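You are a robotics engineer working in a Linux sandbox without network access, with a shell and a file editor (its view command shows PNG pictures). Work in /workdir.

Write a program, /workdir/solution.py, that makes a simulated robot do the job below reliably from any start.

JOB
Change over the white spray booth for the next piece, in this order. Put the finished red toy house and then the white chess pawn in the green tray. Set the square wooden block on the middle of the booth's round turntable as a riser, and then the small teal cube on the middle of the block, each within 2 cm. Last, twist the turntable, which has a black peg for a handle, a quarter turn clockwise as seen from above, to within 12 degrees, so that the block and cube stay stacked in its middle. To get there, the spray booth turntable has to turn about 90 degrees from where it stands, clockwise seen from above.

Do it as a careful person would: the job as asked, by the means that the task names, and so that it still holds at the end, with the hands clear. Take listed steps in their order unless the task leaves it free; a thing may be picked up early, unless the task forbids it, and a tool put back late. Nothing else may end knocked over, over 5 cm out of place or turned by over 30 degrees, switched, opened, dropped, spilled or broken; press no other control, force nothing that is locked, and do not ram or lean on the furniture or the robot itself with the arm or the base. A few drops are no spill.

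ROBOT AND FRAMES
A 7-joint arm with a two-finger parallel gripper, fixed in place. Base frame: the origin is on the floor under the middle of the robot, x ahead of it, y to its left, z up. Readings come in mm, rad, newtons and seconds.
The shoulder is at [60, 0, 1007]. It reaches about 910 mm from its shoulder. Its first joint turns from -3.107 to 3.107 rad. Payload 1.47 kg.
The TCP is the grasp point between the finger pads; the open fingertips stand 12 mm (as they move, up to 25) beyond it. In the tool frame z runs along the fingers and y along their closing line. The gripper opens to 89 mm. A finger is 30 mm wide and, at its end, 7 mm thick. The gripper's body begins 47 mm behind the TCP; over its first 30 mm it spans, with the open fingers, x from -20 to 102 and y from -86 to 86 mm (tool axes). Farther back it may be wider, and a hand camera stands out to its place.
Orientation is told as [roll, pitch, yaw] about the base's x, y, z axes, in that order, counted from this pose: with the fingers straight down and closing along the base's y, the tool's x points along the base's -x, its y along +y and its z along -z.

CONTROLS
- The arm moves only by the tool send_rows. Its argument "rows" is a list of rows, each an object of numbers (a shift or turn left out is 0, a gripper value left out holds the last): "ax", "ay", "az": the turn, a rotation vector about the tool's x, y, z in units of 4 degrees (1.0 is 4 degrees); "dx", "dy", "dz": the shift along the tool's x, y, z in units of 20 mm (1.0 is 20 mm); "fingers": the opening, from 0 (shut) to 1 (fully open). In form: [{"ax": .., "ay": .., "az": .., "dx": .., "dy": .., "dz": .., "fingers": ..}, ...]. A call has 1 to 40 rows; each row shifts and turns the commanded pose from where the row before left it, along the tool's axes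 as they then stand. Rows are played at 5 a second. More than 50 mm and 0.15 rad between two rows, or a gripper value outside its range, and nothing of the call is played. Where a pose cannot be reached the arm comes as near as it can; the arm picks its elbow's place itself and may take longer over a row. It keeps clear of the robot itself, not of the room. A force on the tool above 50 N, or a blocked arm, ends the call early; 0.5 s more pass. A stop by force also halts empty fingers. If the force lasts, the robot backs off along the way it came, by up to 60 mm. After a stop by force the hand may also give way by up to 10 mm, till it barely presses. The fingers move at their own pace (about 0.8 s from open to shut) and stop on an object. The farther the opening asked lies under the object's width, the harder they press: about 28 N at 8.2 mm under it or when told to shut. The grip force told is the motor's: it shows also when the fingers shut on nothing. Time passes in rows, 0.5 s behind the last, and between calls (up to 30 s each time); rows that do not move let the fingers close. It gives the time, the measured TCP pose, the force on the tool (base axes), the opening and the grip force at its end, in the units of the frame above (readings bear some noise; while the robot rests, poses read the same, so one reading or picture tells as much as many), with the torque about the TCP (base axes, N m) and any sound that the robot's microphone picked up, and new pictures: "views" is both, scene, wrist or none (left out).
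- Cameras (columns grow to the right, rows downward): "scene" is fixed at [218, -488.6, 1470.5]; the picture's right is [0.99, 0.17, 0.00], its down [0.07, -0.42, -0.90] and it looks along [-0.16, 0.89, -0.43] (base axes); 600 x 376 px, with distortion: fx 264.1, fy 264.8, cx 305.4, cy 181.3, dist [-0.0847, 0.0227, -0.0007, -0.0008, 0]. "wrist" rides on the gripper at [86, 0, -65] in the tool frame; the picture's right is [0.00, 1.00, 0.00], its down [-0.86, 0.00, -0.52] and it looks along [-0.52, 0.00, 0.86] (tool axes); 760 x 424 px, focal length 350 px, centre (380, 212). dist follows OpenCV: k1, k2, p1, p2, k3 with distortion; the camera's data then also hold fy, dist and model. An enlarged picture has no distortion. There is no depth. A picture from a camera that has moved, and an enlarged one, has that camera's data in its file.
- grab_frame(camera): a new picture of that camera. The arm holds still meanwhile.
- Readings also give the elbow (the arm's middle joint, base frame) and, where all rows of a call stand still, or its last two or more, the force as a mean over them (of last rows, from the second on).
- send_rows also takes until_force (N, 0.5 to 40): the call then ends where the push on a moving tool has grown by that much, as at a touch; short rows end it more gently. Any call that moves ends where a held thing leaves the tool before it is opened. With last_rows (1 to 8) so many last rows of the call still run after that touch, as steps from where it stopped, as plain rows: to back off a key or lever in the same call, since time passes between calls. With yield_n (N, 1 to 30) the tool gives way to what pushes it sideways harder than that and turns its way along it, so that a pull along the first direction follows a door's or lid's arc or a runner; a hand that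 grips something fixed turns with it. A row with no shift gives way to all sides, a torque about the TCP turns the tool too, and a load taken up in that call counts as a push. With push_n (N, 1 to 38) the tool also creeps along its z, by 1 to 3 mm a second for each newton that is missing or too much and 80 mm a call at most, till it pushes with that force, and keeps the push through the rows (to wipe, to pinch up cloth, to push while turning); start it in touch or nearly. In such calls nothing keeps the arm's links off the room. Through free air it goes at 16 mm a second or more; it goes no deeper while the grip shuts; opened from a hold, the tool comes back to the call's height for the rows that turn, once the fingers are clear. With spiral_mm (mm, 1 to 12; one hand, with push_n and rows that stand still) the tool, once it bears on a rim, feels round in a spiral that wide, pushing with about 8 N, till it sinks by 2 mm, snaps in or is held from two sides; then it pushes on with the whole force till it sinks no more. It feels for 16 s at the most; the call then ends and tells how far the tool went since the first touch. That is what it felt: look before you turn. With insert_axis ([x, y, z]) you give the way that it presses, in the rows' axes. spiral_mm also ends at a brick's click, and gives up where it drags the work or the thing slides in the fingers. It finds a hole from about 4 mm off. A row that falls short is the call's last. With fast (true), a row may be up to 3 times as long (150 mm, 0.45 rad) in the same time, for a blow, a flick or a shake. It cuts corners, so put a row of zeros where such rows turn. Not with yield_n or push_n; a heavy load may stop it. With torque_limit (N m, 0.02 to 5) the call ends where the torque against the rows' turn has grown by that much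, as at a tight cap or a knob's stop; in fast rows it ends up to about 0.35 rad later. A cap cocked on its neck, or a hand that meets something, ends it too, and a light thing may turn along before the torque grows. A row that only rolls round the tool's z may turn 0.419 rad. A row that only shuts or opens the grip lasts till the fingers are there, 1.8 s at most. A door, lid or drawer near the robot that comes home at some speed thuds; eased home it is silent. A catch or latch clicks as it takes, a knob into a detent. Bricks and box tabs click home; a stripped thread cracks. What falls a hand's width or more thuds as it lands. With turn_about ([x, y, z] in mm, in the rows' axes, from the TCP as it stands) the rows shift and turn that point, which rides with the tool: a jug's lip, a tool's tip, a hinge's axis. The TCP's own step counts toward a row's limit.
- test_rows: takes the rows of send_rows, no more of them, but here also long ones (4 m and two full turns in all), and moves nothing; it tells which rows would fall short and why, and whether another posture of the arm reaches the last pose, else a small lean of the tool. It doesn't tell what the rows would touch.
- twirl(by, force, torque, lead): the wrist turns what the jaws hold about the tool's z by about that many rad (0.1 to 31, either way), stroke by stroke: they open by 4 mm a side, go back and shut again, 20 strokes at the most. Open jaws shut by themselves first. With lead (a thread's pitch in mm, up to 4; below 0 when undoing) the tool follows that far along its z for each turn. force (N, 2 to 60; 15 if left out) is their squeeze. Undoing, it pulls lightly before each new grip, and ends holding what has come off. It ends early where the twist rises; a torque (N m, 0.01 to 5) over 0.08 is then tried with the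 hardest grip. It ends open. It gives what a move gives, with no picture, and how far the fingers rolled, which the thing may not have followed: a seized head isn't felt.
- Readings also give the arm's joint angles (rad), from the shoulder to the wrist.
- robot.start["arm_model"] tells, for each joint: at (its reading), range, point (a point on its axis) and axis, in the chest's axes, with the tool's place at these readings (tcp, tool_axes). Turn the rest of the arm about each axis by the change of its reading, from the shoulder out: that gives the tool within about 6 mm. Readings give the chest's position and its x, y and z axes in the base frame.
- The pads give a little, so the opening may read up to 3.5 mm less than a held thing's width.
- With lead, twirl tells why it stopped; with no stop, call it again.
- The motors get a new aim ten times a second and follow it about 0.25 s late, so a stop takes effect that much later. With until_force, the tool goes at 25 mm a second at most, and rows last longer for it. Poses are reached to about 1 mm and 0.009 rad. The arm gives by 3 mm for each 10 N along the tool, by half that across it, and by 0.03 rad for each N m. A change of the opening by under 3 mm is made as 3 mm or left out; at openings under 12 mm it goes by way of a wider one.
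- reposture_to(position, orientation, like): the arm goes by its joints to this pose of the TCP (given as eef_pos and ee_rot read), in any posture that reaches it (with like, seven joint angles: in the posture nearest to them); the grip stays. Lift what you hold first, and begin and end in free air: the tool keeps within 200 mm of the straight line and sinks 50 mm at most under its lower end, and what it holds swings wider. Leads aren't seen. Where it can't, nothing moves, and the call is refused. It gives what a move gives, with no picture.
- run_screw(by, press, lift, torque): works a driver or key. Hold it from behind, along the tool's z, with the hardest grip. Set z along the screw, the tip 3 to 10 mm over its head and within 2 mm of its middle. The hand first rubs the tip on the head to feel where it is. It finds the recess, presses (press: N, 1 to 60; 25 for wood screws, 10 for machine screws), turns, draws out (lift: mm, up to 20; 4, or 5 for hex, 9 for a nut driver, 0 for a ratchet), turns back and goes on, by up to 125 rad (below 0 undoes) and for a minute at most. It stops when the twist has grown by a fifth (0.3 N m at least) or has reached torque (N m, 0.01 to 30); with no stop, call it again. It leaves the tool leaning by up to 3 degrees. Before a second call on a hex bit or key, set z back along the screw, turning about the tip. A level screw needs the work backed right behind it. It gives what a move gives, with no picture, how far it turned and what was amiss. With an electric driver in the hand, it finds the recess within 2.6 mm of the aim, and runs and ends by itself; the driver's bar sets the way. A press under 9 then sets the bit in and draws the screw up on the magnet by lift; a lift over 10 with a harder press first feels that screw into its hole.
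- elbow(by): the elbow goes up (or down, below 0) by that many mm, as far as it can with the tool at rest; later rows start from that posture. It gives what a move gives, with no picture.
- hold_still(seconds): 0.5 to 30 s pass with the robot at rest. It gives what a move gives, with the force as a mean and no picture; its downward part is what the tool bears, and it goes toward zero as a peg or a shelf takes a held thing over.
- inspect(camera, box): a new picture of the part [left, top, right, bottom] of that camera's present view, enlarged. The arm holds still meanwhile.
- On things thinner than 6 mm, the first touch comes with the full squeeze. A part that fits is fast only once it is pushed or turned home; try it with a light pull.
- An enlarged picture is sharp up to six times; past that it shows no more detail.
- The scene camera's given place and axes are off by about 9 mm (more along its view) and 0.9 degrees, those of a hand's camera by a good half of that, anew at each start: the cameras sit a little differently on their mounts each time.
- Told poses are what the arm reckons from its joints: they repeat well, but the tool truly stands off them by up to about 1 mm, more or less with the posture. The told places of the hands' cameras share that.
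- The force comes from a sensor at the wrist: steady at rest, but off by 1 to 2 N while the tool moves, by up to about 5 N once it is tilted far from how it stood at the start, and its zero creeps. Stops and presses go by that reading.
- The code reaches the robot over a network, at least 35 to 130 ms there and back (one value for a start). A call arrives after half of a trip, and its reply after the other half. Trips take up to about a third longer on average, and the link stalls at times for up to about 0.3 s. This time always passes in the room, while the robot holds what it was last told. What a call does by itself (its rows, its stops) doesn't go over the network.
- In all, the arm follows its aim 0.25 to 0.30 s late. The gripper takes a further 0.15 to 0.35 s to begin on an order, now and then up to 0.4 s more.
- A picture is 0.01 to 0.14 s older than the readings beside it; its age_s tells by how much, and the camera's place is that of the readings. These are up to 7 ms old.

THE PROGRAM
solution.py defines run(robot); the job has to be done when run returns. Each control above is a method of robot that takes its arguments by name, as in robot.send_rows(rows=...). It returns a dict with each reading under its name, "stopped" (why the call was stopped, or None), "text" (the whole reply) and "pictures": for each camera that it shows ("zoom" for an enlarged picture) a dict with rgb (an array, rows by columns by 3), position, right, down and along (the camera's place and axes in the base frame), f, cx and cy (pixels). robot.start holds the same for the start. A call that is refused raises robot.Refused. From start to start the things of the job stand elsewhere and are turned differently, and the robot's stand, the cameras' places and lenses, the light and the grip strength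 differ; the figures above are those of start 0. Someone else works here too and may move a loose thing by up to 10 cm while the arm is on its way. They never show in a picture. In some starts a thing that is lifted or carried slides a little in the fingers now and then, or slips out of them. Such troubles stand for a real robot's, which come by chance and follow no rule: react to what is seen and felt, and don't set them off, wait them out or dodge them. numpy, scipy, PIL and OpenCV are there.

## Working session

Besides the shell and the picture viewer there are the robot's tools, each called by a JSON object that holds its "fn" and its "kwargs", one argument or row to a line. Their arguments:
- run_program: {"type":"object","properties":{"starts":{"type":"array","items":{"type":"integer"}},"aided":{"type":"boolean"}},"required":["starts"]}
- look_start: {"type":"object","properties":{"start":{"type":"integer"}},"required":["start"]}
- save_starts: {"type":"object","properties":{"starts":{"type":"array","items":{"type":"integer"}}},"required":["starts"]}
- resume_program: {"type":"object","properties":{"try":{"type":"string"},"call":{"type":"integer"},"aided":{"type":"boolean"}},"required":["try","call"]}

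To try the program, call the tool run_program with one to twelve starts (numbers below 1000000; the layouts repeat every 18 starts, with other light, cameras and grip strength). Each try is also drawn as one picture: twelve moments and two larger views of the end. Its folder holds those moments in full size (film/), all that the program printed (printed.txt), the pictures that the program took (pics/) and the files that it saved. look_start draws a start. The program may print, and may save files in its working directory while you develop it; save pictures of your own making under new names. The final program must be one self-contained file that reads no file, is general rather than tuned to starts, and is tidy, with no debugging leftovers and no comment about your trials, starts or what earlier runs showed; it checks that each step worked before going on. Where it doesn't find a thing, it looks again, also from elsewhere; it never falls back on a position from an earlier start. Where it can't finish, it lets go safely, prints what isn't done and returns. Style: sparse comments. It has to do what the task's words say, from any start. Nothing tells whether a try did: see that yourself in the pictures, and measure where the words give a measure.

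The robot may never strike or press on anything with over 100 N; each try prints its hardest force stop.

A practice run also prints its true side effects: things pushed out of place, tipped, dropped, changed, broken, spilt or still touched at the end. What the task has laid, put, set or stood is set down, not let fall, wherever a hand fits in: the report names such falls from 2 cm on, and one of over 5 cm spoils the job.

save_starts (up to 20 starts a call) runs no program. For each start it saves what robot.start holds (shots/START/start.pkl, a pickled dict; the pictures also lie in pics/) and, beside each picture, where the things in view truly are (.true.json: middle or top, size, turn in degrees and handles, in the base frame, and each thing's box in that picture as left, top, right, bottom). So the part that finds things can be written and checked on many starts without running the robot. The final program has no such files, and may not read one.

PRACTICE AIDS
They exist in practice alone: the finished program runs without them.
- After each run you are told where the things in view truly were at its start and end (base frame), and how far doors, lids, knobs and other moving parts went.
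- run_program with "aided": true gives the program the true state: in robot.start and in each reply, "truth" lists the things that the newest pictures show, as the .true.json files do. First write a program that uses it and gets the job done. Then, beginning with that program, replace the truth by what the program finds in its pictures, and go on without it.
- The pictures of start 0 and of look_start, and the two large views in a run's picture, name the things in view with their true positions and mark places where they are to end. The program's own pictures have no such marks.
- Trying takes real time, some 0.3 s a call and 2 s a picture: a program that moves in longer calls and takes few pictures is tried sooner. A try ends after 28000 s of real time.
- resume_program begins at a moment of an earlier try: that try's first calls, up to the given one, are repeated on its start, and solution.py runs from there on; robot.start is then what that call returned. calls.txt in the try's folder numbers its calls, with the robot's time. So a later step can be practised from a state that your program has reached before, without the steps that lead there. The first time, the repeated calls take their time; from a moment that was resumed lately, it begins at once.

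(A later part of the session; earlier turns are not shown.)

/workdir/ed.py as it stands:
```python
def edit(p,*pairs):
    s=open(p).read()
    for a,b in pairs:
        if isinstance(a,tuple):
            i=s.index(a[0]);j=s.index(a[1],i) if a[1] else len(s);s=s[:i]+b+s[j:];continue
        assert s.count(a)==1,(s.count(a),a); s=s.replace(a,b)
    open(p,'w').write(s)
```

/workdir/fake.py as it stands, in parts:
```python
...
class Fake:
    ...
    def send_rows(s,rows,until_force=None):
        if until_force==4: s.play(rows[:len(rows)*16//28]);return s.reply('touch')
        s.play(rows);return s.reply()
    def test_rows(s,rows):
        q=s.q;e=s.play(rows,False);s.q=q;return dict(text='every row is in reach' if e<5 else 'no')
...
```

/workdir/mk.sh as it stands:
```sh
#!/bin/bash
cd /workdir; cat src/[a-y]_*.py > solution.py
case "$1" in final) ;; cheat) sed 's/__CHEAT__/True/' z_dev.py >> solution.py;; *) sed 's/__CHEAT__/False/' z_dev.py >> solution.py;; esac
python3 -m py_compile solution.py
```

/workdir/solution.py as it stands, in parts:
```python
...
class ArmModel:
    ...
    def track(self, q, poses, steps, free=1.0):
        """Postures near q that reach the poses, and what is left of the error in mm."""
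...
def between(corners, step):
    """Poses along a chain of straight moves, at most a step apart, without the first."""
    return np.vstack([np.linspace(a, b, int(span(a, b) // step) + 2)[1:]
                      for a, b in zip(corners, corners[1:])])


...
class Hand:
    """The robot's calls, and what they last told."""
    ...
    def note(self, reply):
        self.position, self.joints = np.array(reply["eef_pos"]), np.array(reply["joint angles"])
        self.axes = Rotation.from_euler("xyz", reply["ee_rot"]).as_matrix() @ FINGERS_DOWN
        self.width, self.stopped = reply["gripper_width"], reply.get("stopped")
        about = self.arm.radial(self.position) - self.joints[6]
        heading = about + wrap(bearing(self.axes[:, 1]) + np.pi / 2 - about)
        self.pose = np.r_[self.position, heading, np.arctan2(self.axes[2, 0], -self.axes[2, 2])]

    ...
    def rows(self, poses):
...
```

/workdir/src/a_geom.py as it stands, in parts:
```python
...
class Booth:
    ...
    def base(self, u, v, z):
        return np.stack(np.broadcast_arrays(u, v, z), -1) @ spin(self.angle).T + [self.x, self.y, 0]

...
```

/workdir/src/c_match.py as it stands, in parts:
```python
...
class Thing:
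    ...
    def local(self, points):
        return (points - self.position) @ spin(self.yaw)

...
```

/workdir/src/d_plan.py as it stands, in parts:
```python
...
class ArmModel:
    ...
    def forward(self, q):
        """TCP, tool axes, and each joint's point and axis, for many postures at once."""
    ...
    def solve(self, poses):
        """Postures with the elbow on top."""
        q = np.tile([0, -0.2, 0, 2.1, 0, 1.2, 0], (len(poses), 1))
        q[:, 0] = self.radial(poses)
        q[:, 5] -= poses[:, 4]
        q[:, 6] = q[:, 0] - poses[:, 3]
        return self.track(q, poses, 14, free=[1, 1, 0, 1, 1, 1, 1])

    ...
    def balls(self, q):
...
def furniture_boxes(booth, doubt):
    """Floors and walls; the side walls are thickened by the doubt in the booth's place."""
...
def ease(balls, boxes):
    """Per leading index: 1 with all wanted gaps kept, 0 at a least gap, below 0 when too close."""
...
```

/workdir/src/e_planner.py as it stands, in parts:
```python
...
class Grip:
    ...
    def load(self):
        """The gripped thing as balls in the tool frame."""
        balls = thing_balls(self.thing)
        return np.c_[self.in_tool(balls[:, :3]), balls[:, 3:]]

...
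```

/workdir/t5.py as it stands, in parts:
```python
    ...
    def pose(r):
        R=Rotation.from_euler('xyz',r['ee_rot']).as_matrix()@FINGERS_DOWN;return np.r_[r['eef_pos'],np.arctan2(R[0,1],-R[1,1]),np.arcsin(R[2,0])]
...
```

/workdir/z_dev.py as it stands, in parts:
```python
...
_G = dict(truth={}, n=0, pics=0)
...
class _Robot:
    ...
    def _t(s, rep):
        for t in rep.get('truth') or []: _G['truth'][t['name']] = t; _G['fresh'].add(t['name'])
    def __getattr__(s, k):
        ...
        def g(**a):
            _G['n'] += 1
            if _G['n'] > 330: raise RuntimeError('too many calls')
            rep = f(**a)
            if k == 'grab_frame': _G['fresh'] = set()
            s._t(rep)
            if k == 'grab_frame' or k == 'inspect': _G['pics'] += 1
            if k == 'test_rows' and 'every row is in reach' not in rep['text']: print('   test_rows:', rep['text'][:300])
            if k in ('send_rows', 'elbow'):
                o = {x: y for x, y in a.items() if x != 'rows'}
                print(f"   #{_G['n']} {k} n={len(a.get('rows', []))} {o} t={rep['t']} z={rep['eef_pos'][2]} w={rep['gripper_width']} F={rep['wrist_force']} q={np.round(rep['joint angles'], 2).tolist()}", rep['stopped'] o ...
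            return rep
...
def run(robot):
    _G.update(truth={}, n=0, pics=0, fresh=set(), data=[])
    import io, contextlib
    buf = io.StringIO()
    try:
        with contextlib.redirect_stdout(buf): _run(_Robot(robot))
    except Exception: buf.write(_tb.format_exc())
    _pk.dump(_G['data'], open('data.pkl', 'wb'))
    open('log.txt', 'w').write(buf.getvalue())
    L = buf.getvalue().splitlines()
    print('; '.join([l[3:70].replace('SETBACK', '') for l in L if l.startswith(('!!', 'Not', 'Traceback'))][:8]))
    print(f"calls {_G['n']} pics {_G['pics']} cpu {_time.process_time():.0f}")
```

View /workdir/runs/016_start5/film.png

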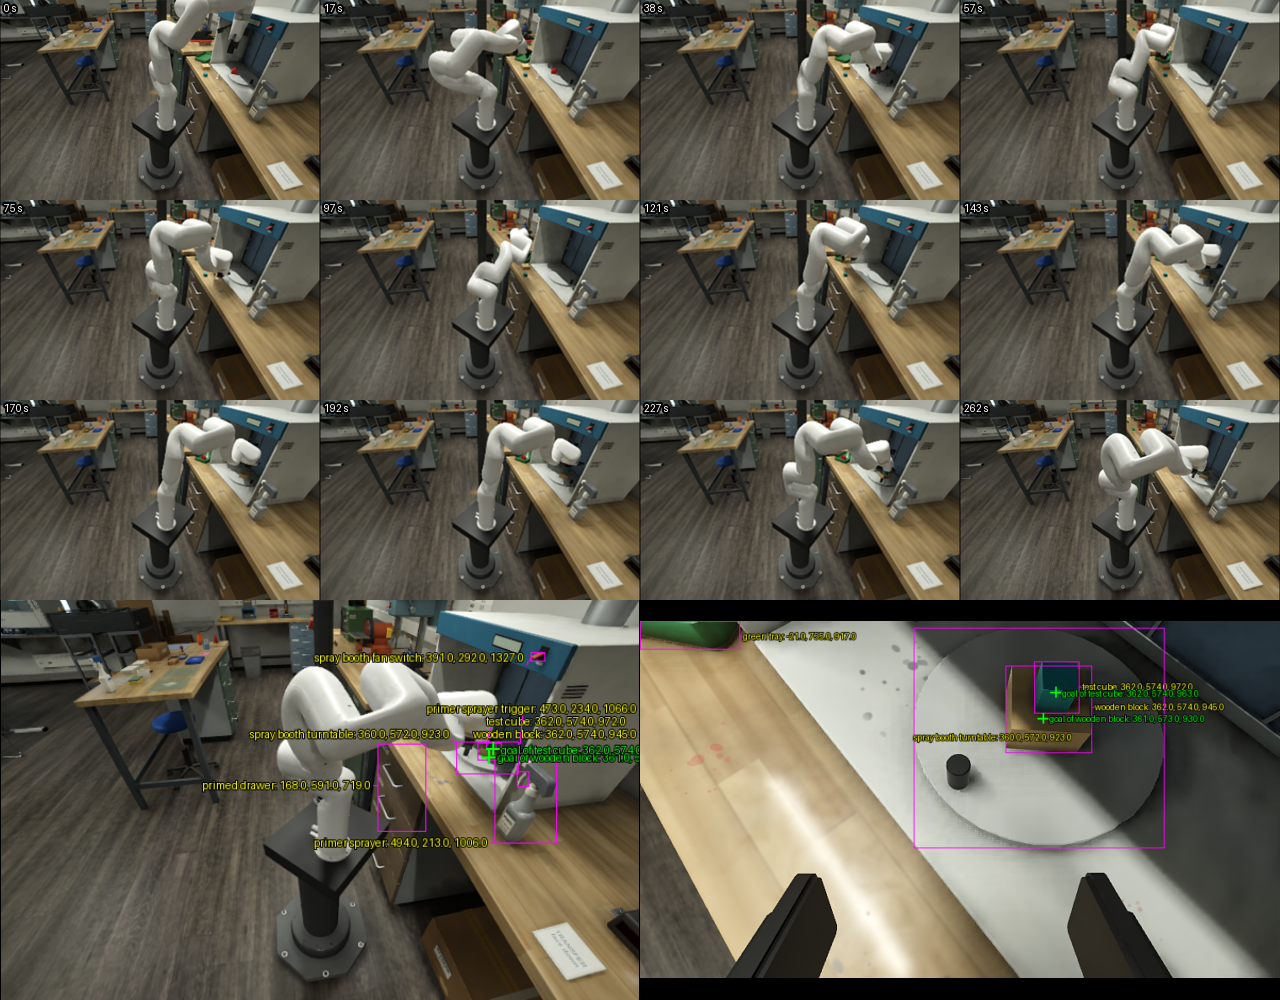

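```bash
cd /workdir && grep -nE "#(49|53|56|57|59|61|64|65|67|68|72|73|74|76|79) " runs/016_start5/log.txt | cut -c1-250; sed -n 66,78p runs/016_start5/calls.txt | cut -c1-400; for s in 7 8 13; do echo == $s; grep -E "stopped|test_rows|elbow" runs/016_start$s/log.txt | grep -v "changed by as much" | cut -c1-220; done
```

```text
48:   #49 send_rows n=1 {} t=100.2 z=1011.1 w=88.7 F=[0.0, 0.4, -0.1] q=[1.58, 0.91, 0.5, 0.88, -1.1, 1.1, 1.24] 
53:   #53 send_rows n=17 {} t=108.3 z=990.5 w=88.7 F=[-0.2, 0.2, 0.2] q=[0.03, 0.76, 1.58, 2.12, -0.42, 0.55, -0.63] 
55:   #56 elbow n=0 {'by': 76.38613735293643} t=113.2 z=990.3 w=88.7 F=[0.0, 0.4, 0.4] q=[0.15, 0.23, 1.35, 2.11, 0.57, 0.6, -1.33] 
56:   #57 send_rows n=14 {'until_force': 7} t=116.6 z=928.9 w=88.7 F=[-0.4, 0.2, -0.1] q=[0.31, 0.38, 1.21, 2.18, 0.49, 0.42, -1.34] 
58:   #59 send_rows n=7 {} t=121.0 z=991.1 w=60.1 F=[0.1, 0.3, -0.5] q=[0.15, 0.23, 1.34, 2.1, 0.56, 0.61, -1.31] 
61:   #61 send_rows n=22 {} t=126.3 z=1023.2 w=60.1 F=[-0.8, 0.4, -0.4] q=[0.04, 0.33, 1.08, 1.99, 0.66, 0.3, -1.2] 
63:   #64 send_rows n=16 {'until_force': 5} t=132.1 z=975.1 w=60.1 F=[0.0, 0.3, -0.8] q=[0.28, 0.35, 0.81, 1.95, 0.38, 0.39, -0.94] 
64:   #65 send_rows n=24 {'until_force': 4} t=136.0 z=960.1 w=60.1 F=[-0.4, -0.1, 1.1] q=[0.29, 0.38, 0.8, 1.97, 0.36, 0.34, -0.95] stopped in row 17: the force on the tool changed by as much as was asked; the commanded pose now lies on the row's lin
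66:   #67 send_rows n=8 {} t=139.5 z=1021.6 w=74.1 F=[0.0, 0.3, 0.1] q=[0.03, 0.34, 1.08, 1.99, 0.63, 0.31, -1.18] 
67:   #68 send_rows n=1 {} t=140.7 z=1021.6 w=88.7 F=[0.1, 0.4, 0.1] q=[0.03, 0.34, 1.08, 1.99, 0.63, 0.31, -1.18] 
72:   #72 send_rows n=14 {} t=145.6 z=1021.3 w=88.7 F=[0.0, 0.2, 0.1] q=[-0.26, 0.87, 1.46, 1.97, -0.82, 0.37, -0.14] stopped in row 1: the arm was blocked; the commanded pose is now the measured one
73:   #73 send_rows n=1 {} t=146.4 z=1020.6 w=88.7 F=[0.3, 0.6, -0.2] q=[-0.28, 0.84, 1.47, 2.0, -0.82, 0.35, -0.11] 
78:   #74 elbow n=0 {'by': 90.58997402808427} t=148.7 z=1021.5 w=88.7 F=[0.1, 0.6, -0.4] q=[0.06, 0.27, 1.04, 2.01, 0.74, 0.33, -1.24] 
79:   #76 send_rows n=12 {} t=151.9 z=993.5 w=88.7 F=[0.0, 0.3, 0.1] q=[0.02, -0.45, 0.95, 2.39, 1.3, 1.34, -2.04] 
81:   #79 elbow n=0 {'by': 19.2515972211836} t=155.5 z=993.8 w=88.7 F=[-0.3, 0.5, 0.5] q=[0.37, -0.3, 0.67, 2.4, 1.19, 1.18, -1.98] 
66 137.2 s send_rows
67 139.5 s send_rows
68 140.7 s send_rows
69 141.8 s hold_still
70 141.9 s grab_frame
71 143.3 s test_rows
72 145.6 s send_rows
73 146.4 s send_rows
74 148.7 s elbow
75 148.8 s test_rows
76 151.9 s send_rows
77 152.9 s hold_still
78 153.0 s grab_frame
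== 7
   #17 elbow n=0 {'by': 19.437515523862658} t=33.4 z=1094.5 w=88.8 F=[0.2, 0.1, -0.2] q=[0.98, -1.19, 0.1, 2.75, -0.32, 1.0, 0.68] 
   #120 elbow n=0 {'by': 52.06316262572682} t=224.0 z=1026.4 w=88.8 F=[0.3, 0.3, -0.1] q=[2.64, -0.21, -1.72, 2.13, 0.39, 0.3, -0.79] 
   #130 elbow n=0 {'by': 14.326714313149068} t=243.7 z=1026.5 w=88.8 F=[0.5, 0.1, -0.4] q=[2.92, -0.19, -1.73, 2.04, -1.01, 0.71, 1.32] 
   #135 elbow n=0 {'by': 13.566300295171231} t=248.6 z=1046.1 w=88.8 F=[0.6, -0.1, -0.2] q=[2.01, -0.32, -0.64, 2.32, -1.25, 0.83, 1.62] 
   #144 elbow n=0 {'by': 16.537123235500985} t=260.8 z=1047.0 w=88.8 F=[0.0, 0.2, -0.6] q=[1.69, -0.46, -0.49, 2.44, -0.88, 0.61, 1.02] 
== 8
   #13 elbow n=0 {'by': 14.59258934371519} t=26.6 z=1094.2 w=88.7 F=[-0.6, 0.0, -0.2] q=[0.18, -0.26, 0.76, 2.16, -0.12, 0.52, 0.46] 
   #18 elbow n=0 {'by': 25.58831715713586} t=35.1 z=1095.5 w=88.7 F=[-0.5, -0.1, -0.2] q=[0.2, -1.5, 0.21, 2.79, -0.17, 1.24, 0.59] 
   #43 elbow n=0 {'by': 15.211416384705217} t=80.7 z=1019.0 w=31.9 F=[-0.1, -0.5, -1.3] q=[-1.0, 0.21, 1.77, 2.16, 0.49, 0.53, -1.1] 
   #46 elbow n=0 {'by': 73.74900317497736} t=86.9 z=997.6 w=31.9 F=[-0.7, -0.1, -0.6] q=[-1.8, -0.43, 2.69, 1.66, -0.22, 0.57, 0.7] 
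   #58 elbow n=0 {'by': 11.676860416916952} t=110.3 z=1006.8 w=88.7 F=[-0.4, -0.2, -0.4] q=[-1.85, 0.29, 2.48, 2.3, -0.51, 0.71, 0.69] 
   #100 elbow n=0 {'by': 12.767247367290338} t=194.3 z=992.8 w=24.9 F=[-0.8, 0.1, -0.2] q=[-2.0, 0.68, 2.85, 2.77, -1.29, 0.83, 1.7] 
   #105 elbow n=0 {'by': 80.8642513788966} t=206.1 z=1052.7 w=24.9 F=[-0.3, 0.3, -1.0] q=[-1.06, 0.13, 1.25, 2.07, 1.34, 0.44, -1.74] 
   #110 elbow n=0 {'by': 25.466804381069096} t=211.4 z=1015.7 w=24.9 F=[0.0, 0.3, -0.8] q=[-0.62, -0.29, 0.74, 2.35, 0.96, 0.51, -1.09] 
== 13
   #40 elbow n=0 {'by': 78.53424525928403} t=79.9 z=1006.0 w=88.8 F=[0.4, -0.1, 0.0] q=[-2.8, 0.63, 2.86, 2.68, -1.12, 0.83, 1.56] 
   #45 elbow n=0 {'by': 18.91834634070392} t=89.3 z=1005.7 w=18.9 F=[0.2, -0.2, -0.1] q=[-2.78, 0.64, 2.86, 2.68, -1.11, 0.84, 1.56] 
   #62 elbow n=0 {'by': 21.971960227693216} t=124.2 z=990.7 w=88.8 F=[0.3, 0.0, -0.1] q=[-1.86, 0.31, 2.64, 2.49, 0.21, 0.35, -0.55] 
   #115 elbow n=0 {'by': 100.96811087443189} t=225.7 z=1026.5 w=88.8 F=[0.4, -0.5, -0.3] q=[-0.68, -0.28, 0.85, 2.36, -0.47, 0.31, 0.9] 
```

```bash
cd /workdir && cat t6.py | head -30; cat > t9.py <<'EOF'
import pickle, sys, glob, re
import numpy as np
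exec(''.join(open(f).read() for f in sorted(glob.glob('src/[a-y]_*.py'))))
np.set_printoptions(suppress=True, precision=1, linewidth=200)
st = pickle.load(open('shots/5/start.pkl','rb'))
arm = ArmModel(st)
booth = Booth(361,573,np.pi/4)
fl, wl = furniture_boxes(booth, 0)
for q in ([0.03, 0.34, 1.08, 1.99, 0.63, 0.31, -1.18],[-0.26, 0.87, 1.46, 1.97, -0.82, 0.37, -0.14],[0.06, 0.27, 1.04, 2.01, 0.74, 0.33, -1.24]):
    q=np.array([q]); b=arm.balls(q)[0]
    print(booth.local(arm.forward(q)[2][0]).round().tolist())
    for x in b:
        x=x.copy(); x[4]=0; x[5]=1000
        print('   ', booth.local(x[:3]), x[3], [round(1000*float(ease(x[None,None],[w])[0])) for w in fl+wl])
    print('solve', np.round(arm.solve(np.array([[*booth.base(-4,-5,1021),np.radians(48+45),np.radians(50)]]))[0],2).tolist())
print(st['arm_model']['range'])
EOF
python3 t9.py
```

```text
from dev import *;import glob,sys
exec(''.join(open(f).read() for f in sorted(glob.glob('src/[a-y]_*.py'))))
np.set_printoptions(suppress=True,precision=1,linewidth=170)
[[-618.0, -192.0, 1007.0], [-618.0, -192.0, 1007.0], [-547.0, -259.0, 1283.0], [-498.0, -241.0, 1275.0], [-195.0, -110.0, 1156.0], [-195.0, -110.0, 1156.0], [-81.0, -89.0, 1115.0]]
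    [-132.2 -145.2 1180. ] 53.0 [227, 221, 358, 68, 259, 57, 85, 91]
    [ -96.2 -105.7 1134.8] 44.0 [191, 185, 328, 116, 232, 111, 158, 127]
    [-163.7 -127.4 1168.1] 50.0 [218, 212, 344, 89, 294, 72, 105, 106]
    [-145.6 -107.7 1145.5] 48.0 [198, 192, 326, 110, 278, 96, 136, 122]
    [-498.1 -241.5 1275. ] 66.0 [349, 441, 549, 283, 612, 270, 249, 281]
    [-475.5 -314.6 1251.5] 66.0 [318, 410, 600, 261, 590, 252, 239, 248]
    [-192.4  -94.4 1171.8] 48.0 [224, 221, 315, 129, 324, 74, 122, 141]
    [-198.3 -127.1 1138.5] 48.0 [191, 189, 348, 99, 330, 108, 134, 102]
    [-203.4 -155.6 1109.5] 50.0 [160, 160, 375, 73, 333, 135, 151, 71]
    [-244.6 -177.7 1138.5] 48.0 [191, 203, 406, 81, 377, 125, 130, 66]
    [-248.8 -144.7 1186.1] 50.0 [236, 247, 372, 106, 379, 85, 96, 108]
    [-284.8 -194.2 1173.2] 48.0 [225, 251, 431, 105, 417, 121, 117, 88]
    [-318.5 -193.4 1220.8] 52.0 [269, 305, 437, 131, 446, 119, 106, 131]
    [-356.2 -195.9 1269.6] 50.0 [321, 368, 456, 168, 486, 145, 125, 187]
    [-397.3 -218.  1298.6] 52.0 [354, 412, 492, 200, 525, 183, 160, 228]
    [-442.3 -242.1 1330.2] 60.0 [387, 455, 526, 233, 562, 220, 197, 270]
solve [[1.0, 0.18, 0.0, 1.93, 1.1, 0.52, -1.47]]
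[[-618.0, -192.0, 1007.0], [-618.0, -192.0, 1007.0], [-506.0, -386.0, 1196.0], [-459.0, -363.0, 1192.0], [-173.0, -171.0, 1123.0], [-173.0, -171.0, 1123.0], [-82.0, -88.0, 1117.0]]
    [-133.5 -144.5 1181.9] 53.0 [229, 223, 358, 68, 260, 55, 83, 92]
    [ -97.3 -105.2 1136.8] 44.0 [193, 187, 327, 117, 233, 109, 156, 128]
    [-153.1 -157.9 1152.2] 50.0 [202, 196, 374, 58, 283, 88, 108, 72]
    [-135.  -138.3 1129.7] 48.0 [182, 176, 356, 80, 267, 112, 139, 90]
    [-458.6 -363.1 1191.6] 66.0 [257, 363, 635, 253, 578, 257, 255, 212]
    [-440.6 -411.9 1130.8] 66.0 [194, 324, 671, 252, 568, 280, 288, 185]
    [-187.4 -155.1 1124.9] 48.0 [177, 174, 375, 69, 319, 119, 138, 73]
    [-156.  -189.8 1119.9] 48.0 [172, 166, 408, 28, 288, 122, 137, 38]
    [-128.7 -220.  1115.4] 50.0 [165, 159, 436, -4, 259, 125, 141, 6]
    [-165.9 -256.3 1133.5] 48.0 [185, 180, 474, -29, 298, 109, 124, -24]
    [-213.4 -224.9 1144.5] 50.0 [194, 197, 445, 26, 343, 104, 113, 11]
    [-208.4 -286.6 1152.4] 48.0 [204, 205, 508, 11, 340, 97, 113, -11]
    [-262.2 -297.5 1172.1] 52.0 [220, 237, 523, 61, 391, 104, 112, 37]
    [-318.1 -313.1 1193.2] 50.0 [243, 284, 553, 121, 449, 136, 139, 98]
    [-355.3 -349.4 1211.2] 52.0 [261, 322, 597, 164, 488, 167, 171, 137]
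    [-395.8 -388.9 1231. ] 60.0 [280, 362, 640, 208, 526, 204, 209, 174]
solve [[1.0, 0.18, 0.0, 1.93, 1.1, 0.52, -1.47]]
[[-618.0, -192.0, 1007.0], [-618.0, -192.0, 1007.0], [-559.0, -244.0, 1289.0], [-510.0, -227.0, 1282.0], [-204.0, -104.0, 1163.0], [-204.0, -104.0, 1163.0], [-90.0, -87.0, 1119.0]]
    [-142.1 -142.6 1184.3] 53.0 [231, 225, 356, 70, 269, 53, 81, 95]
    [-105.6 -103.7 1138.9] 44.0 [195, 189, 326, 118, 242, 107, 153, 129]
    [-173.  -123.1 1173.8] 50.0 [224, 219, 340, 95, 303, 67, 102, 112]
    [-154.8 -103.7 1151.1] 48.0 [203, 197, 322, 114, 287, 91, 134, 127]
    [-510.3 -227.2 1282.3] 66.0 [361, 455, 545, 296, 624, 282, 260, 296]
    [-487.4 -301.6 1263.9] 66.0 [335, 426, 594, 272, 602, 261, 245, 264]
    [-200.   -88.8 1179.1] 48.0 [231, 230, 310, 136, 332, 69, 121, 149]
    [-208.4 -120.4 1145.3] 48.0 [197, 198, 343, 109, 340, 104, 132, 111]
    [-215.8 -147.9 1115.8] 50.0 [166, 170, 369, 85, 346, 132, 149, 81]
    [-257.8 -168.  1145.1] 48.0 [197, 214, 399, 98, 390, 126, 131, 82]
    [-259.2 -136.  1193.3] 50.0 [243, 257, 367, 120, 389, 87, 99, 123]
    [-298.3 -182.8 1180.1] 48.0 [232, 264, 425, 122, 430, 127, 122, 107]
    [-331.1 -181.  1228.3] 52.0 [276, 318, 430, 148, 459, 128, 114, 150]
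    [-368.1 -182.4 1277.7] 50.0 [331, 381, 449, 184, 498, 156, 136, 206]
    [-410.1 -202.5 1306.9] 52.0 [365, 426, 484, 216, 538, 196, 173, 246]
    [-455.9 -224.5 1338.9] 60.0 [399, 470, 518, 249, 576, 234, 211, 288]
solve [[1.0, 0.18, 0.0, 1.93, 1.1, 0.52, -1.47]]
[[-3.05433, 3.05433], [-2.02458, 2.05949], [-3.05433, 3.05433], [-0.05236, 3.15905], [-3.05433, 3.05433], [-1.65806, 3.10669], [-3.05433, 3.05433]]
```

```bash
cd /workdir && ls runs/016_start5/film runs/016_start5/pics | head -50
```

```text
runs/016_start5/film:
00_0s.png
01_17s.png
02_38s.png
03_57s.png
04_75s.png
05_97s.png
06_121s.png
07_143s.png
08_170s.png
09_192s.png
10_227s.png
11_262s.png

runs/016_start5/pics:
000_scene.json
000_scene.png
000_wrist.json
000_wrist.png
005_wrist.json
005_wrist.png
010_wrist.json
010_wrist.png
016_wrist.json
016_wrist.png
022_wrist.json
022_wrist.png
032_wrist.json
032_wrist.png
041_wrist.json
041_wrist.png
046_wrist.json
046_wrist.png
056_wrist.json
056_wrist.png
065_wrist.json
065_wrist.png
070_wrist.json
070_wrist.png
081_wrist.json
081_wrist.png
089_wrist.json
089_wrist.png
099_wrist.json
099_wrist.png
110_wrist.json
110_wrist.png
114_wrist.json
114_wrist.png
125_wrist.json
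```

```bash
cd /workdir && cat src/[a-y]_*.py > solution.py && cat >> solution.py <<'EOF'

import pickle
def run(robot):
    st = robot.start
    print(sorted(st.keys()))
    st0 = pickle.load(open('/workdir/shots/5/start.pkl','rb'))
    class R: pass
    r = R(); r.start = st0
    hand = Hand(r); hand.robot = robot
    rep = robot.hold_still(seconds=0.5); hand.note(rep)
    booth = Booth(361,573,np.pi/4)
    p0 = hand.pose.copy(); q0 = hand.joints.copy(); rep0 = rep
    goal = np.r_[booth.base(-277,89,993), np.radians(48), np.radians(50)]
    t = robot.test_rows(rows=hand.rows(between(np.array([p0,goal]),28)))
    print({k:v for k,v in t.items() if k!='pictures'})
    for name, d in (('h-',[0,0,0,-.1,0]),('h+',[0,0,0,.1,0]),('t-',[0,0,0,0,-.1]),('t+',[0,0,0,0,.1]),('out',[-14,-14,0,0,0]),('left',[-14,14,0,0,0]),('up',[0,0,20,0,0])):
        qa = hand.joints.copy()
        pred = hand.arm.track(qa[None], (hand.pose+d)[None], 4)[0][0]
        hand.note(robot.send_rows(rows=hand.rows([p0+d])))
        print(name, 'dq', np.round(hand.joints-qa,2).tolist(), 'pred', np.round(pred-qa,2).tolist(), hand.stopped)
        hand.note(robot.send_rows(rows=hand.rows([p0])))
        print('    back', np.round(hand.joints-q0,2).tolist(), hand.stopped)
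        if np.abs(hand.joints-q0).max()>0.1:
            hand.note(robot.reposture_to(position=rep0['eef_pos'], orientation=rep0['ee_rot'], like=q0.tolist()))
            print('    repost', np.round(hand.joints-q0,2).tolist(), hand.stopped)
EOF
```

```text
(no output)
```

{"fn": "resume_program", "kwargs": {
  "try": "016_start5",
  "call": 70,
  "aided": true
}}

```text
start 5: the program ran to its end; ended at 157 s after 16 calls; force stops 0; side effects: none; picture: runs/017_start5/film.png
truly, at the start (base frame, mm): toy house middle [285.0, 581.0, 952.0], turned -165.0 degrees; green tray middle [-21.0, 754.0, 917.0], turned -98.0 degrees; chess pawn middle [201.0, 472.0, 925.0], turned 128.0 degrees; wooden block middle [56.0, 572.0, 915.0], turned 134.0 degrees; spray booth turntable top top [361.0, 573.0, 930.0], turned -45.0 degrees; test cube middle [108.0, 450.0, 912.0], turned -42.0 degrees; spray booth turntable middle [362.0, 572.0, 923.0], turned to 0.0 degrees (shut 0.0, open 360.0); spray booth fan switch middle [391.0, 292.0, 1327.0], turned to -0.0 degrees (shut 0.0, open 50.0); primer sprayer trigger middle [473.0, 234.0, 1066.0], turned to -0.0 degrees (shut 0.0, open 20.0); primer sprayer middle [494.0, 213.0, 1006.0], turned -45.0 degrees
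truly, at the end (base frame, mm): green tray middle [-21.0, 755.0, 917.0], turned -97.0 degrees; wooden block middle [359.0, 574.0, 945.0], turned 93.0 degrees; spray booth turntable top top [361.0, 573.0, 930.0], turned -45.0 degrees; test cube middle [108.0, 450.0, 912.0], turned -42.0 degrees; spray booth turntable middle [362.0, 572.0, 923.0], turned to -0.0 degrees (shut 0.0, open 360.0); primer sprayer trigger middle [473.0, 234.0, 1066.0], turned to -0.0 degrees (shut 0.0, open 20.0); primed drawer middle [168.0, 591.0, 719.0], slid to 0.0 (shut 0.0, open 380.0); primer sprayer middle [494.0, 213.0, 1006.0], turned -45.0 degrees; spray booth fan switch middle [391.0, 292.0, 1327.0], turned to -0.0 degrees (shut 0.0, open 50.0)
truly, parts that move: spray booth turntable turns from 0 (shut) to 360 (open) degrees: 0 at the start, 0 to 0 on the way, -0 at the end; spray booth fan switch turns from 0 (shut) to 50 (open) degrees: -0 at the start, -0 to -0 on the way, -0 at the end; primer sprayer trigger turns from 0 (shut) to 20 (open) degrees: -0 at the start, -0 to -0 on the way, -0 at the end; primed drawer slides from 0 (shut) to 380 (open) mm: 0 at the start, 0 to 0 on the way, 0 at the end; moulds drawer slides from 0 (shut) to 380 (open) mm: 0 at the start, 0 to 0 on the way, 0 at the end
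e': [60.0, 60.0, 30.0], 'yaw': 93.0, 'tilt': 0, 'foot_top_z': [930.0, 960.0]}, {'name': 'spray booth turntable top', 'top': [361.0, 573.0, 930.0], 'size': [140.0, 140.0], 'yaw': -45.0}, {'name': 'test cube', 'centre': [108.0, 450.0, 912.0], 'size': [25.0, 25.0, 25.0], 'yaw': -42.0, 'tilt': 0, 'foot_top_z': [900.0, 925.0]}, {'name': 'spray booth turntable', 'centre': [362.0, 572.0, 923.0], 'handles': [[424.0, 509.0, 947.0]], 'moves': 'turns', 'axis': [0.0, 0.0, 1.0], 'pivot': [361.0, 573.0, 920.0], 'now': -0.0, 'shut_open': [0.0, 360.0]}, {'name': 'primer sprayer trigger', 'centre': [473.0, 234.0, 1066.0], 'handles': [[468.0, 239.0, 1061.0], [468.0, 239.0, 1061.0]], 'moves': 'turns', 'axis': [-0.71, -0.71, 0.0], 'pivot': [476.0, 231.0, 1085.0], 'now': -0.0, 'shut_open': [0.0, 20.0]}, {'name': 'primed drawer', 'centre': [168.0, 591.0, 719.0], 'handles': [[33.0, 457.0, 751.0]], 'moves': 'slides', 'axis': [-0.71, -0.71, 0.0], 'now': 0.0, 'shut_open': [0.0, 380.0]}, {'name': 'primer sprayer', 'centre': [494.0, 213.0, 1006.0], 'size': [98.0, 50.0, 212.0], 'yaw': -45.0, 'tilt': 0, 'foot_top_z': [900.0, 1112.0]}, {'name': 'spray booth fan switch', 'centre': [391.0, 292.0, 1327.0], 'handles': [[387.0, 288.0, 1324.0]], 'moves': 'turns', 'axis': [-0.71, 0.71, 0.0], 'pivot': [400.0, 301.0, 1332.0], 'now': -0.0, 'shut_open': [0.0, 50.0]}]}
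h- dq [0.04, -0.04, -0.03, 0.04, 0.02, -0.09, 0.08] pred [0.05, -0.04, -0.03, 0.04, 0.01, -0.1, 0.09] None
    back [0.01, -0.0, 0.0, 0.01, -0.01, -0.01, -0.0] None
h+ dq [-0.03, 0.05, 0.01, -0.05, -0.03, 0.1, -0.06] pred [-0.03, 0.05, 0.01, -0.05, -0.03, 0.1, -0.07] None
    back [-0.01, 0.0, 0.01, 0.0, 0.01, 0.0, -0.01] None
t- dq [0.14, -0.04, -0.16, -0.05, -0.17, 0.09, 0.19] pred [0.14, -0.04, -0.16, -0.05, -0.16, 0.1, 0.17] None
    back [0.01, -0.01, -0.01, 0.0, 0.0, -0.0, -0.0] None
t+ dq [-0.13, 0.09, 0.17, 0.04, 0.14, -0.11, -0.19] pred [-0.13, 0.08, 0.16, 0.04, 0.16, -0.1, -0.2] None
    back [0.01, -0.0, -0.01, 0.0, 0.02, -0.0, -0.03] None
out dq [-0.1, -0.07, 0.1, 0.06, 0.1, 0.01, -0.05] pred [-0.11, -0.06, 0.1, 0.07, 0.1, 0.0, -0.07] None
    back [0.0, -0.01, 0.0, 0.01, 0.02, -0.0, -0.02] None
left dq [0.08, 0.01, -0.04, -0.01, -0.04, -0.03, 0.06] pred [0.07, 0.01, -0.03, -0.01, -0.03, -0.03, 0.05] None
    back [0.02, -0.01, -0.02, -0.0, 0.0, 0.01, 0.0] None
up dq [-0.02, -0.04, 0.02, -0.02, 0.01, 0.04, 0.01] pred [-0.01, -0.04, 0.0, -0.02, -0.0, 0.05, 0.03] None
    back [0.0, -0.0, -0.0, 0.0, 0.02, -0.0, -0.02] None
```

```bash
cd /workdir && head -c 900 runs/017_start5/printed.txt; cat src/[a-y]_*.py > solution.py && cat >> solution.py <<'EOF'

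import pickle
def run(robot):
    st0 = pickle.load(open('/workdir/shots/5/start.pkl','rb'))
    class R: pass
    r = R(); r.start = st0
    hand = Hand(r); hand.robot = robot
    rep = robot.hold_still(seconds=0.5); hand.note(rep)
    booth = Booth(361,573,np.pi/4)
    p0 = hand.pose.copy(); q0 = hand.joints.copy(); rep0 = rep
    goal = np.r_[booth.base(-277,89,993), np.radians(48), np.radians(50)]
    f = lambda q: np.round(q,2).tolist()
    def sv(q):
        tcp, tool, points, axes = hand.arm.forward(q[None])
        J = np.concatenate([np.cross(axes, tcp[:, None] - points)/1000, axes], 2)[0]
        return round(np.linalg.svd(J)[1][-1],3)
    for p in between(np.array([p0,goal]),28):
        qa = hand.joints.copy()
        pred = hand.arm.track(qa[None], p[None], 4)[0][0]
        rep = robot.send_rows(rows=hand.rows([p])); hand.note(rep)
        print(rep['t'], f(hand.joints), 'off', f(hand.joints-pred), sv(pred), hand.stopped or '')
    print(rep['text'][:700])
EOF
```

```text
['arm_model', 'chest axes', 'chest position', 'ee_rot', 'eef_pos', 'elbow', 'gripper_force', 'gripper_width', 'joint angles', 'pictures', 'stopped', 't', 'taken', 'text', 'truth', 'wrist_force', 'wrist_torque']
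{'stopped': None, 'text': 'every row is in reach', 'every row is in reach': '', 'truth': [{'name': 'toy house', 'centre': [-25.0, 716.0, 926.0], 'size': [40.0, 32.0, 44.0], 'yaw': 167.0, 'tilt': 0, 'foot_top_z': [904.0, 948.0]}, {'name': 'green tray', 'centre': [-21.0, 755.0, 917.0], 'size': [200.0, 130.0, 35.0], 'yaw': -97.0, 'tilt': 0, 'foot_top_z': [900.0, 935.0]}, {'name': 'chess pawn', 'centre': [-16.0, 793.0, 929.0], 'size': [30.0, 30.0, 51.0], 'yaw': 76.0, 'tilt': 0, 'foot_top_z': [904.0, 955.0]}, {'name': 'wooden block', 'centre': [359.0, 574.0, 945.0], 'size': [60.0, 60.0, 30.0], 'yaw': 93.0, 'tilt': 0, 'foot_top_z': [930.0, 960.0]}, {'name': 'spray booth turntable top', 
```

{"fn": "resume_program", "kwargs": {
  "try": "016_start5",
  "call": 70,
  "aided": true
}}

```text
start 5: the program ran to its end; ended at 157 s after 13 calls; force stops 0; side effects: none; picture: runs/018_start5/film.png
truly, at the start (base frame, mm): toy house middle [285.0, 581.0, 952.0], turned -165.0 degrees; green tray middle [-21.0, 754.0, 917.0], turned -98.0 degrees; chess pawn middle [201.0, 472.0, 925.0], turned 128.0 degrees; wooden block middle [56.0, 572.0, 915.0], turned 134.0 degrees; spray booth turntable top top [361.0, 573.0, 930.0], turned -45.0 degrees; test cube middle [108.0, 450.0, 912.0], turned -42.0 degrees; spray booth turntable middle [362.0, 572.0, 923.0], turned to 0.0 degrees (shut 0.0, open 360.0); spray booth fan switch middle [391.0, 292.0, 1327.0], turned to -0.0 degrees (shut 0.0, open 50.0); primer sprayer trigger middle [473.0, 234.0, 1066.0], turned to -0.0 degrees (shut 0.0, open 20.0); primer sprayer middle [494.0, 213.0, 1006.0], turned -45.0 degrees
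truly, at the end (base frame, mm): toy house middle [-25.0, 716.0, 926.0], turned 167.0 degrees; green tray middle [-21.0, 755.0, 917.0], turned -97.0 degrees; chess pawn middle [-16.0, 793.0, 929.0], turned 76.0 degrees; wooden block middle [359.0, 574.0, 945.0], turned 93.0 degrees; spray booth turntable top top [361.0, 573.0, 930.0], turned -45.0 degrees; test cube middle [108.0, 450.0, 912.0], turned -42.0 degrees; spray booth turntable middle [362.0, 572.0, 923.0], turned to -0.0 degrees (shut 0.0, open 360.0); primed drawer middle [168.0, 591.0, 719.0], slid to 0.0 (shut 0.0, open 380.0); primer sprayer trigger middle [473.0, 234.0, 1066.0], turned to -0.0 degrees (shut 0.0, open 20.0)
truly, parts that move: spray booth turntable turns from 0 (shut) to 360 (open) degrees: 0 at the start, 0 to 0 on the way, -0 at the end; spray booth fan switch turns from 0 (shut) to 50 (open) degrees: -0 at the start, -0 to -0 on the way, -0 at the end; primer sprayer trigger turns from 0 (shut) to 20 (open) degrees: -0 at the start, -0 to -0 on the way, -0 at the end; primed drawer slides from 0 (shut) to 380 (open) mm: 0 at the start, 0 to 0 on the way, 0 at the end
143.9 [-0.05, 0.25, 1.2, 2.09, 0.76, 0.23, -1.21] off [-0.01, 0.0, 0.02, 0.0, 0.01, 0.0, -0.02] 0.069 
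144.9 [-0.12, 0.15, 1.3, 2.16, 0.9, 0.18, -1.2] off [0.01, -0.01, -0.02, -0.0, -0.01, 0.01, 0.01] 0.047 
145.9 [-0.24, -0.01, 1.44, 2.21, 1.21, 0.18, -1.34] off [0.01, 0.02, -0.01, 0.0, -0.0, -0.01, -0.01] 0.023 
147.0 [-0.11, -0.21, 1.32, 2.26, 1.39, 0.24, -1.32] off [0.08, 0.07, -0.05, 0.01, -0.08, -0.08, 0.04] 0.062 
147.9 [-0.02, -0.33, 1.28, 2.32, 1.49, 0.24, -1.27] off [-0.01, -0.01, 0.0, 0.0, -0.01, 0.01, 0.01] 0.074 
148.9 [0.09, -0.4, 1.24, 2.37, 1.52, 0.18, -1.17] off [0.02, 0.03, -0.01, -0.0, -0.01, -0.03, -0.01] 0.077 
150.3 [0.27, -0.38, 1.17, 2.45, 1.35, 0.03, -0.92] off [0.13, 0.14, -0.08, 0.02, -0.13, -0.14, 0.07] 0.074 
151.8 [0.44, -0.41, 1.05, 2.58, 0.86, -0.04, -0.36] off [0.18, 0.14, -0.18, 0.07, -0.44, -0.14, 0.35] 0.076 
153.1 [0.48, -0.52, 1.03, 2.66, 0.53, -0.01, 0.06] off [0.09, 0.06, -0.12, 0.05, -0.36, -0.05, 0.28] 0.108 
154.5 [0.52, -0.62, 1.01, 2.7, 0.22, 0.05, 0.46] off [0.05, 0.05, -0.11, 0.02, -0.35, -0.03, 0.27] 0.116 
155.8 [0.6, -0.68, 0.96, 2.71, -0.05, 0.14, 0.8] off [0.06, 0.06, -0.11, 0.01, -0.32, -0.01, 0.24] 0.12 
157.2 [0.7, -0.7, 0.92, 2.7, -0.27, 0.26, 1.08] off [0.06, 0.07, -0.1, -0.01, -0.26, 0.01, 0.19] 0.122 
t: 157.2
eef_pos: [102.7, 440.2, 992.8]
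ee_rot: [0.0, 0.871, -2.306]
wrist_force: [0.0, 0.5, -0.2]
wrist_torque: [-0.01, -0.06, -0.01]
gripper_width: 88.7
gripper_force: 0.0
joint angles: [0.696, -0.695, 0.92, 2.7, -0.272, 0.262, 1.077]
elbow: [-91.9, -72.9, 1251.8]
joints allow a turn about the tool's z of: [0.0, -4.712]
chest position: [-0.0, 0.1, 1007.0]
chest axes: [[1.0, 0.0, 0.0], [0.0, 1.0, 0.0], [0.0, 0.0, 1.0]]
```

```bash
cd /workdir && python3 - <<'EOF'
from ed import edit
edit('z_dev.py',
 ("            s._t(rep)\n            if k == 'grab_frame' or", "            s._t(rep)\n            _G['calls'].append((k, a, {x: y for x, y in rep.items() if x not in ('pictures', 'truth')}))\n            if k == 'grab_frame' or"),
 ("fresh=set(), data=[])", "fresh=set(), data=[], calls=[('start', {}, {x: y for x, y in robot.start.items() if x not in ('pictures', 'truth')})])"),
 ("    open('log.txt', 'w')", "    _pk.dump(_G['calls'], open('calls.pkl', 'wb'))\n    open('log.txt', 'w')"))
EOF
./mk.sh
```

```text
(no output)
```

{"fn": "run_program", "kwargs": {
  "starts": [5,9,11,12],
  "aided": true
}}

```text
start 5: the program ran to its end; ended at 288 s after 159 calls; force stops 0; side effects: none; picture: runs/019_start5/film.png
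truly, at the start (base frame, mm): toy house middle [285.0, 581.0, 952.0], turned -165.0 degrees; green tray middle [-21.0, 754.0, 917.0], turned -98.0 degrees; chess pawn middle [201.0, 472.0, 925.0], turned 128.0 degrees; wooden block middle [56.0, 572.0, 915.0], turned 134.0 degrees; spray booth turntable top top [361.0, 573.0, 930.0], turned -45.0 degrees; test cube middle [108.0, 450.0, 912.0], turned -42.0 degrees; spray booth turntable middle [362.0, 572.0, 923.0], turned to 0.0 degrees (shut 0.0, open 360.0); spray booth fan switch middle [391.0, 292.0, 1327.0], turned to -0.0 degrees (shut 0.0, open 50.0); primer sprayer trigger middle [473.0, 234.0, 1066.0], turned to -0.0 degrees (shut 0.0, open 20.0); primer sprayer middle [494.0, 213.0, 1006.0], turned -45.0 degrees
truly, at the end (base frame, mm): toy house middle [-27.0, 715.0, 926.0], turned 168.0 degrees; green tray middle [-21.0, 755.0, 917.0], turned -97.0 degrees; chess pawn middle [-16.0, 794.0, 929.0], turned 76.0 degrees; wooden block middle [363.0, 575.0, 945.0], turned -1.0 degrees; spray booth turntable top top [361.0, 573.0, 930.0], turned -138.0 degrees; test cube middle [363.0, 575.0, 972.0], turned -90.0 degrees; spray booth turntable middle [360.0, 572.0, 923.0], turned to -92.6 degrees (shut 0.0, open 360.0); primer sprayer trigger middle [473.0, 234.0, 1066.0], turned to -0.0 degrees (shut 0.0, open 20.0); spray booth fan switch middle [391.0, 292.0, 1327.0], turned to -0.0 degrees (shut 0.0, open 50.0); primed drawer middle [168.0, 591.0, 719.0], slid to 0.0 (shut 0.0, open 380.0); primer sprayer middle [494.0, 213.0, 1006.0], turned -45.0 degrees
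truly, parts that move: spray booth turntable turns from 0 (shut) to 360 (open) degrees: 0 at the start, -92.6 to 0.3 on the way, -92.6 at the end; spray booth fan switch turns from 0 (shut) to 50 (open) degrees: -0 at the start, -0 to -0 on the way, -0 at the end; primer sprayer trigger turns from 0 (shut) to 20 (open) degrees: -0 at the start, -0 to -0 on the way, -0 at the end; primed drawer slides from 0 (shut) to 380 (open) mm: 0 at the start, 0 to 0 on the way, 0 at the end; moulds drawer slides from 0 (shut) to 380 (open) mm: 0 at the start, 0 to 0 on the way, 0 at the end

calls 159 pics 28 cpu 47

start 9: the program ran to its end; ended at 279 s after 150 calls; force stops 0; side effects: none; picture: runs/019_start9/film.png
truly, at the start (base frame, mm): toy house middle [591.0, 320.0, 952.0], turned -76.0 degrees; green tray middle [331.0, 600.0, 917.0], turned 75.0 degrees; chess pawn middle [526.0, 92.0, 925.0], turned -166.0 degrees; wooden block middle [413.0, 327.0, 915.0], turned -123.0 degrees; spray booth turntable top top [644.0, 360.0, 930.0], turned -45.0 degrees; test cube middle [391.0, 244.0, 912.0], turned -142.0 degrees; spray booth turntable middle [644.0, 360.0, 923.0], turned to -0.0 degrees (shut 0.0, open 360.0); spray booth fan switch middle [674.0, 80.0, 1327.0], turned to -0.0 degrees (shut 0.0, open 50.0)
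truly, at the end (base frame, mm): toy house middle [337.0, 638.0, 926.0], turned -81.0 degrees; green tray middle [331.0, 600.0, 917.0], turned 75.0 degrees; chess pawn middle [318.0, 561.0, 929.0], turned -155.0 degrees; wooden block middle [645.0, 362.0, 945.0], turned 150.0 degrees; spray booth turntable top top [644.0, 360.0, 930.0], turned -136.0 degrees; test cube middle [645.0, 362.0, 972.0], turned 60.0 degrees; spray booth turntable middle [643.0, 360.0, 923.0], turned to -90.8 degrees (shut 0.0, open 360.0); primer sprayer trigger middle [742.0, 36.0, 1066.0], turned to -0.0 degrees (shut 0.0, open 20.0); spray booth fan switch middle [674.0, 80.0, 1327.0], turned to -0.0 degrees (shut 0.0, open 50.0); primed drawer middle [451.0, 379.0, 719.0], slid to 0.0 (shut 0.0, open 380.0); primer sprayer middle [763.0, 15.0, 1006.0], turned -45.0 degrees
truly, parts that move: spray booth turntable turns from 0 (shut) to 360 (open) degrees: -0 at the start, -91 to 0.6 on the way, -90.8 at the end; spray booth fan switch turns from 0 (shut) to 50 (open) degrees: -0 at the start, -0 to -0 on the way, -0 at the end; primer sprayer trigger turns from 0 (shut) to 20 (open) degrees: -0 at the start, -0 to -0 on the way, -0 at the end; primed drawer slides from 0 (shut) to 380 (open) mm: 0 at the start, 0 to 0 on the way, 0 at the end; moulds drawer slides from 0 (shut) to 380 (open) mm: 0 at the start, 0 to 0 on the way, 0 at the end
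 go the way was not free;  go the way was not free
calls 150 pics 25 cpu 38

start 11: the program ran to its end; ended at 379 s after 210 calls; force stops 0; side effects: none; picture: runs/019_start11/film.png
truly, at the start (base frame, mm): toy house middle [451.0, 590.0, 952.0], turned 49.0 degrees; green tray middle [5.0, 726.0, 917.0], turned -152.0 degrees; chess pawn middle [291.0, 430.0, 925.0], turned -153.0 degrees; wooden block middle [121.0, 524.0, 915.0], turned -51.0 degrees; spray booth turntable top top [431.0, 573.0, 930.0], turned -45.0 degrees; test cube middle [176.0, 473.0, 912.0], turned 51.0 degrees; spray booth turntable middle [432.0, 572.0, 923.0], turned to 0.0 degrees (shut 0.0, open 360.0)
truly, at the end (base frame, mm): green tray middle [5.0, 726.0, 917.0], turned -152.0 degrees; wooden block middle [429.0, 577.0, 945.0], turned -92.0 degrees; spray booth turntable top top [431.0, 573.0, 930.0], turned -135.0 degrees; test cube middle [429.0, 576.0, 972.0], turned -92.0 degrees; spray booth turntable middle [431.0, 572.0, 923.0], turned to -89.5 degrees (shut 0.0, open 360.0); primed drawer middle [239.0, 591.0, 719.0], slid to 0.0 (shut 0.0, open 380.0); spray booth fan switch middle [462.0, 292.0, 1327.0], turned to -0.0 degrees (shut 0.0, open 50.0); primer sprayer trigger middle [586.0, 192.0, 1066.0], turned to -0.0 degrees (shut 0.0, open 20.0); primer sprayer middle [607.0, 170.0, 1006.0], turned -45.0 degrees
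truly, parts that move: spray booth turntable turns from 0 (shut) to 360 (open) degrees: 0 at the start, -89.5 to 0 on the way, -89.5 at the end; spray booth fan switch turns from 0 (shut) to 50 (open) degrees: -0 at the start, -0 to -0 on the way, -0 at the end; primer sprayer trigger turns from 0 (shut) to 20 (open) degrees: -0 at the start, -0 to -0 on the way, -0 at the end; primed drawer slides from 0 (shut) to 380 (open) mm: 0 at the start, 0 to 0 on the way, 0 at the end
 pick the house slipped out;  go the house slipped out
calls 210 pics 38 cpu 77

start 12: the program ran to its end; ended at 312 s after 166 calls; force stops 0; side effects: none; picture: runs/019_start12/film.png
truly, at the start (base frame, mm): toy house middle [760.0, 122.0, 952.0], turned -161.0 degrees; green tray middle [511.0, 534.0, 917.0], turned -66.0 degrees; chess pawn middle [461.0, -72.0, 925.0], turned 63.0 degrees; wooden block middle [431.0, 303.0, 915.0], turned 31.0 degrees; spray booth turntable top top [710.0, 150.0, 930.0], turned -90.0 degrees; test cube middle [460.0, 204.0, 912.0], turned 141.0 degrees; spray booth turntable middle [710.0, 149.0, 923.0], turned to -0.0 degrees (shut 0.0, open 360.0); primer sprayer trigger middle [576.0, -201.0, 1066.0], turned to -0.0 degrees (shut 0.0, open 20.0); spray booth fan switch middle [533.0, -70.0, 1327.0], turned to -0.0 degrees (shut 0.0, open 50.0); primer sprayer middle [576.0, -231.0, 1006.0], turned -90.0 degrees; coaster with transfer middle [480.0, -500.0, 902.0], turned -88.0 degrees
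truly, at the end (base frame, mm): toy house middle [526.0, 497.0, 926.0], turned -165.0 degrees; green tray middle [511.0, 534.0, 917.0], turned -66.0 degrees; chess pawn middle [494.0, 571.0, 929.0], turned 101.0 degrees; wooden block middle [711.0, 150.0, 945.0], turned -139.0 degrees; spray booth turntable top top [710.0, 150.0, 930.0], turned 178.0 degrees; test cube middle [710.0, 150.0, 972.0], turned 42.0 degrees; spray booth turntable middle [709.0, 150.0, 923.0], turned to -91.8 degrees (shut 0.0, open 360.0); primer sprayer trigger middle [576.0, -201.0, 1066.0], turned to -0.0 degrees (shut 0.0, open 20.0); primed drawer middle [587.0, 299.0, 719.0], slid to 0.0 (shut 0.0, open 380.0); spray booth fan switch middle [533.0, -70.0, 1327.0], turned to -0.0 degrees (shut 0.0, open 50.0); primer sprayer middle [576.0, -231.0, 1006.0], turned -90.0 degrees
truly, parts that move: spray booth turntable turns from 0 (shut) to 360 (open) degrees: -0 at the start, -91.8 to -0 on the way, -91.8 at the end; primer sprayer trigger turns from 0 (shut) to 20 (open) degrees: -0 at the start, -0 to -0 on the way, -0 at the end; spray booth fan switch turns from 0 (shut) to 50 (open) degrees: -0 at the start, -0 to -0 on the way, -0 at the end; primed drawer slides from 0 (shut) to 380 (open) mm: 0 at the start, 0 to 0 on the way, 0 at the end; moulds drawer slides from 0 (shut) to 380 (open) mm: 0 at the start, 0 to 0 on the way, 0 at the end
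 pick the pawn was missed
calls 166 pics 29 cpu 57
```

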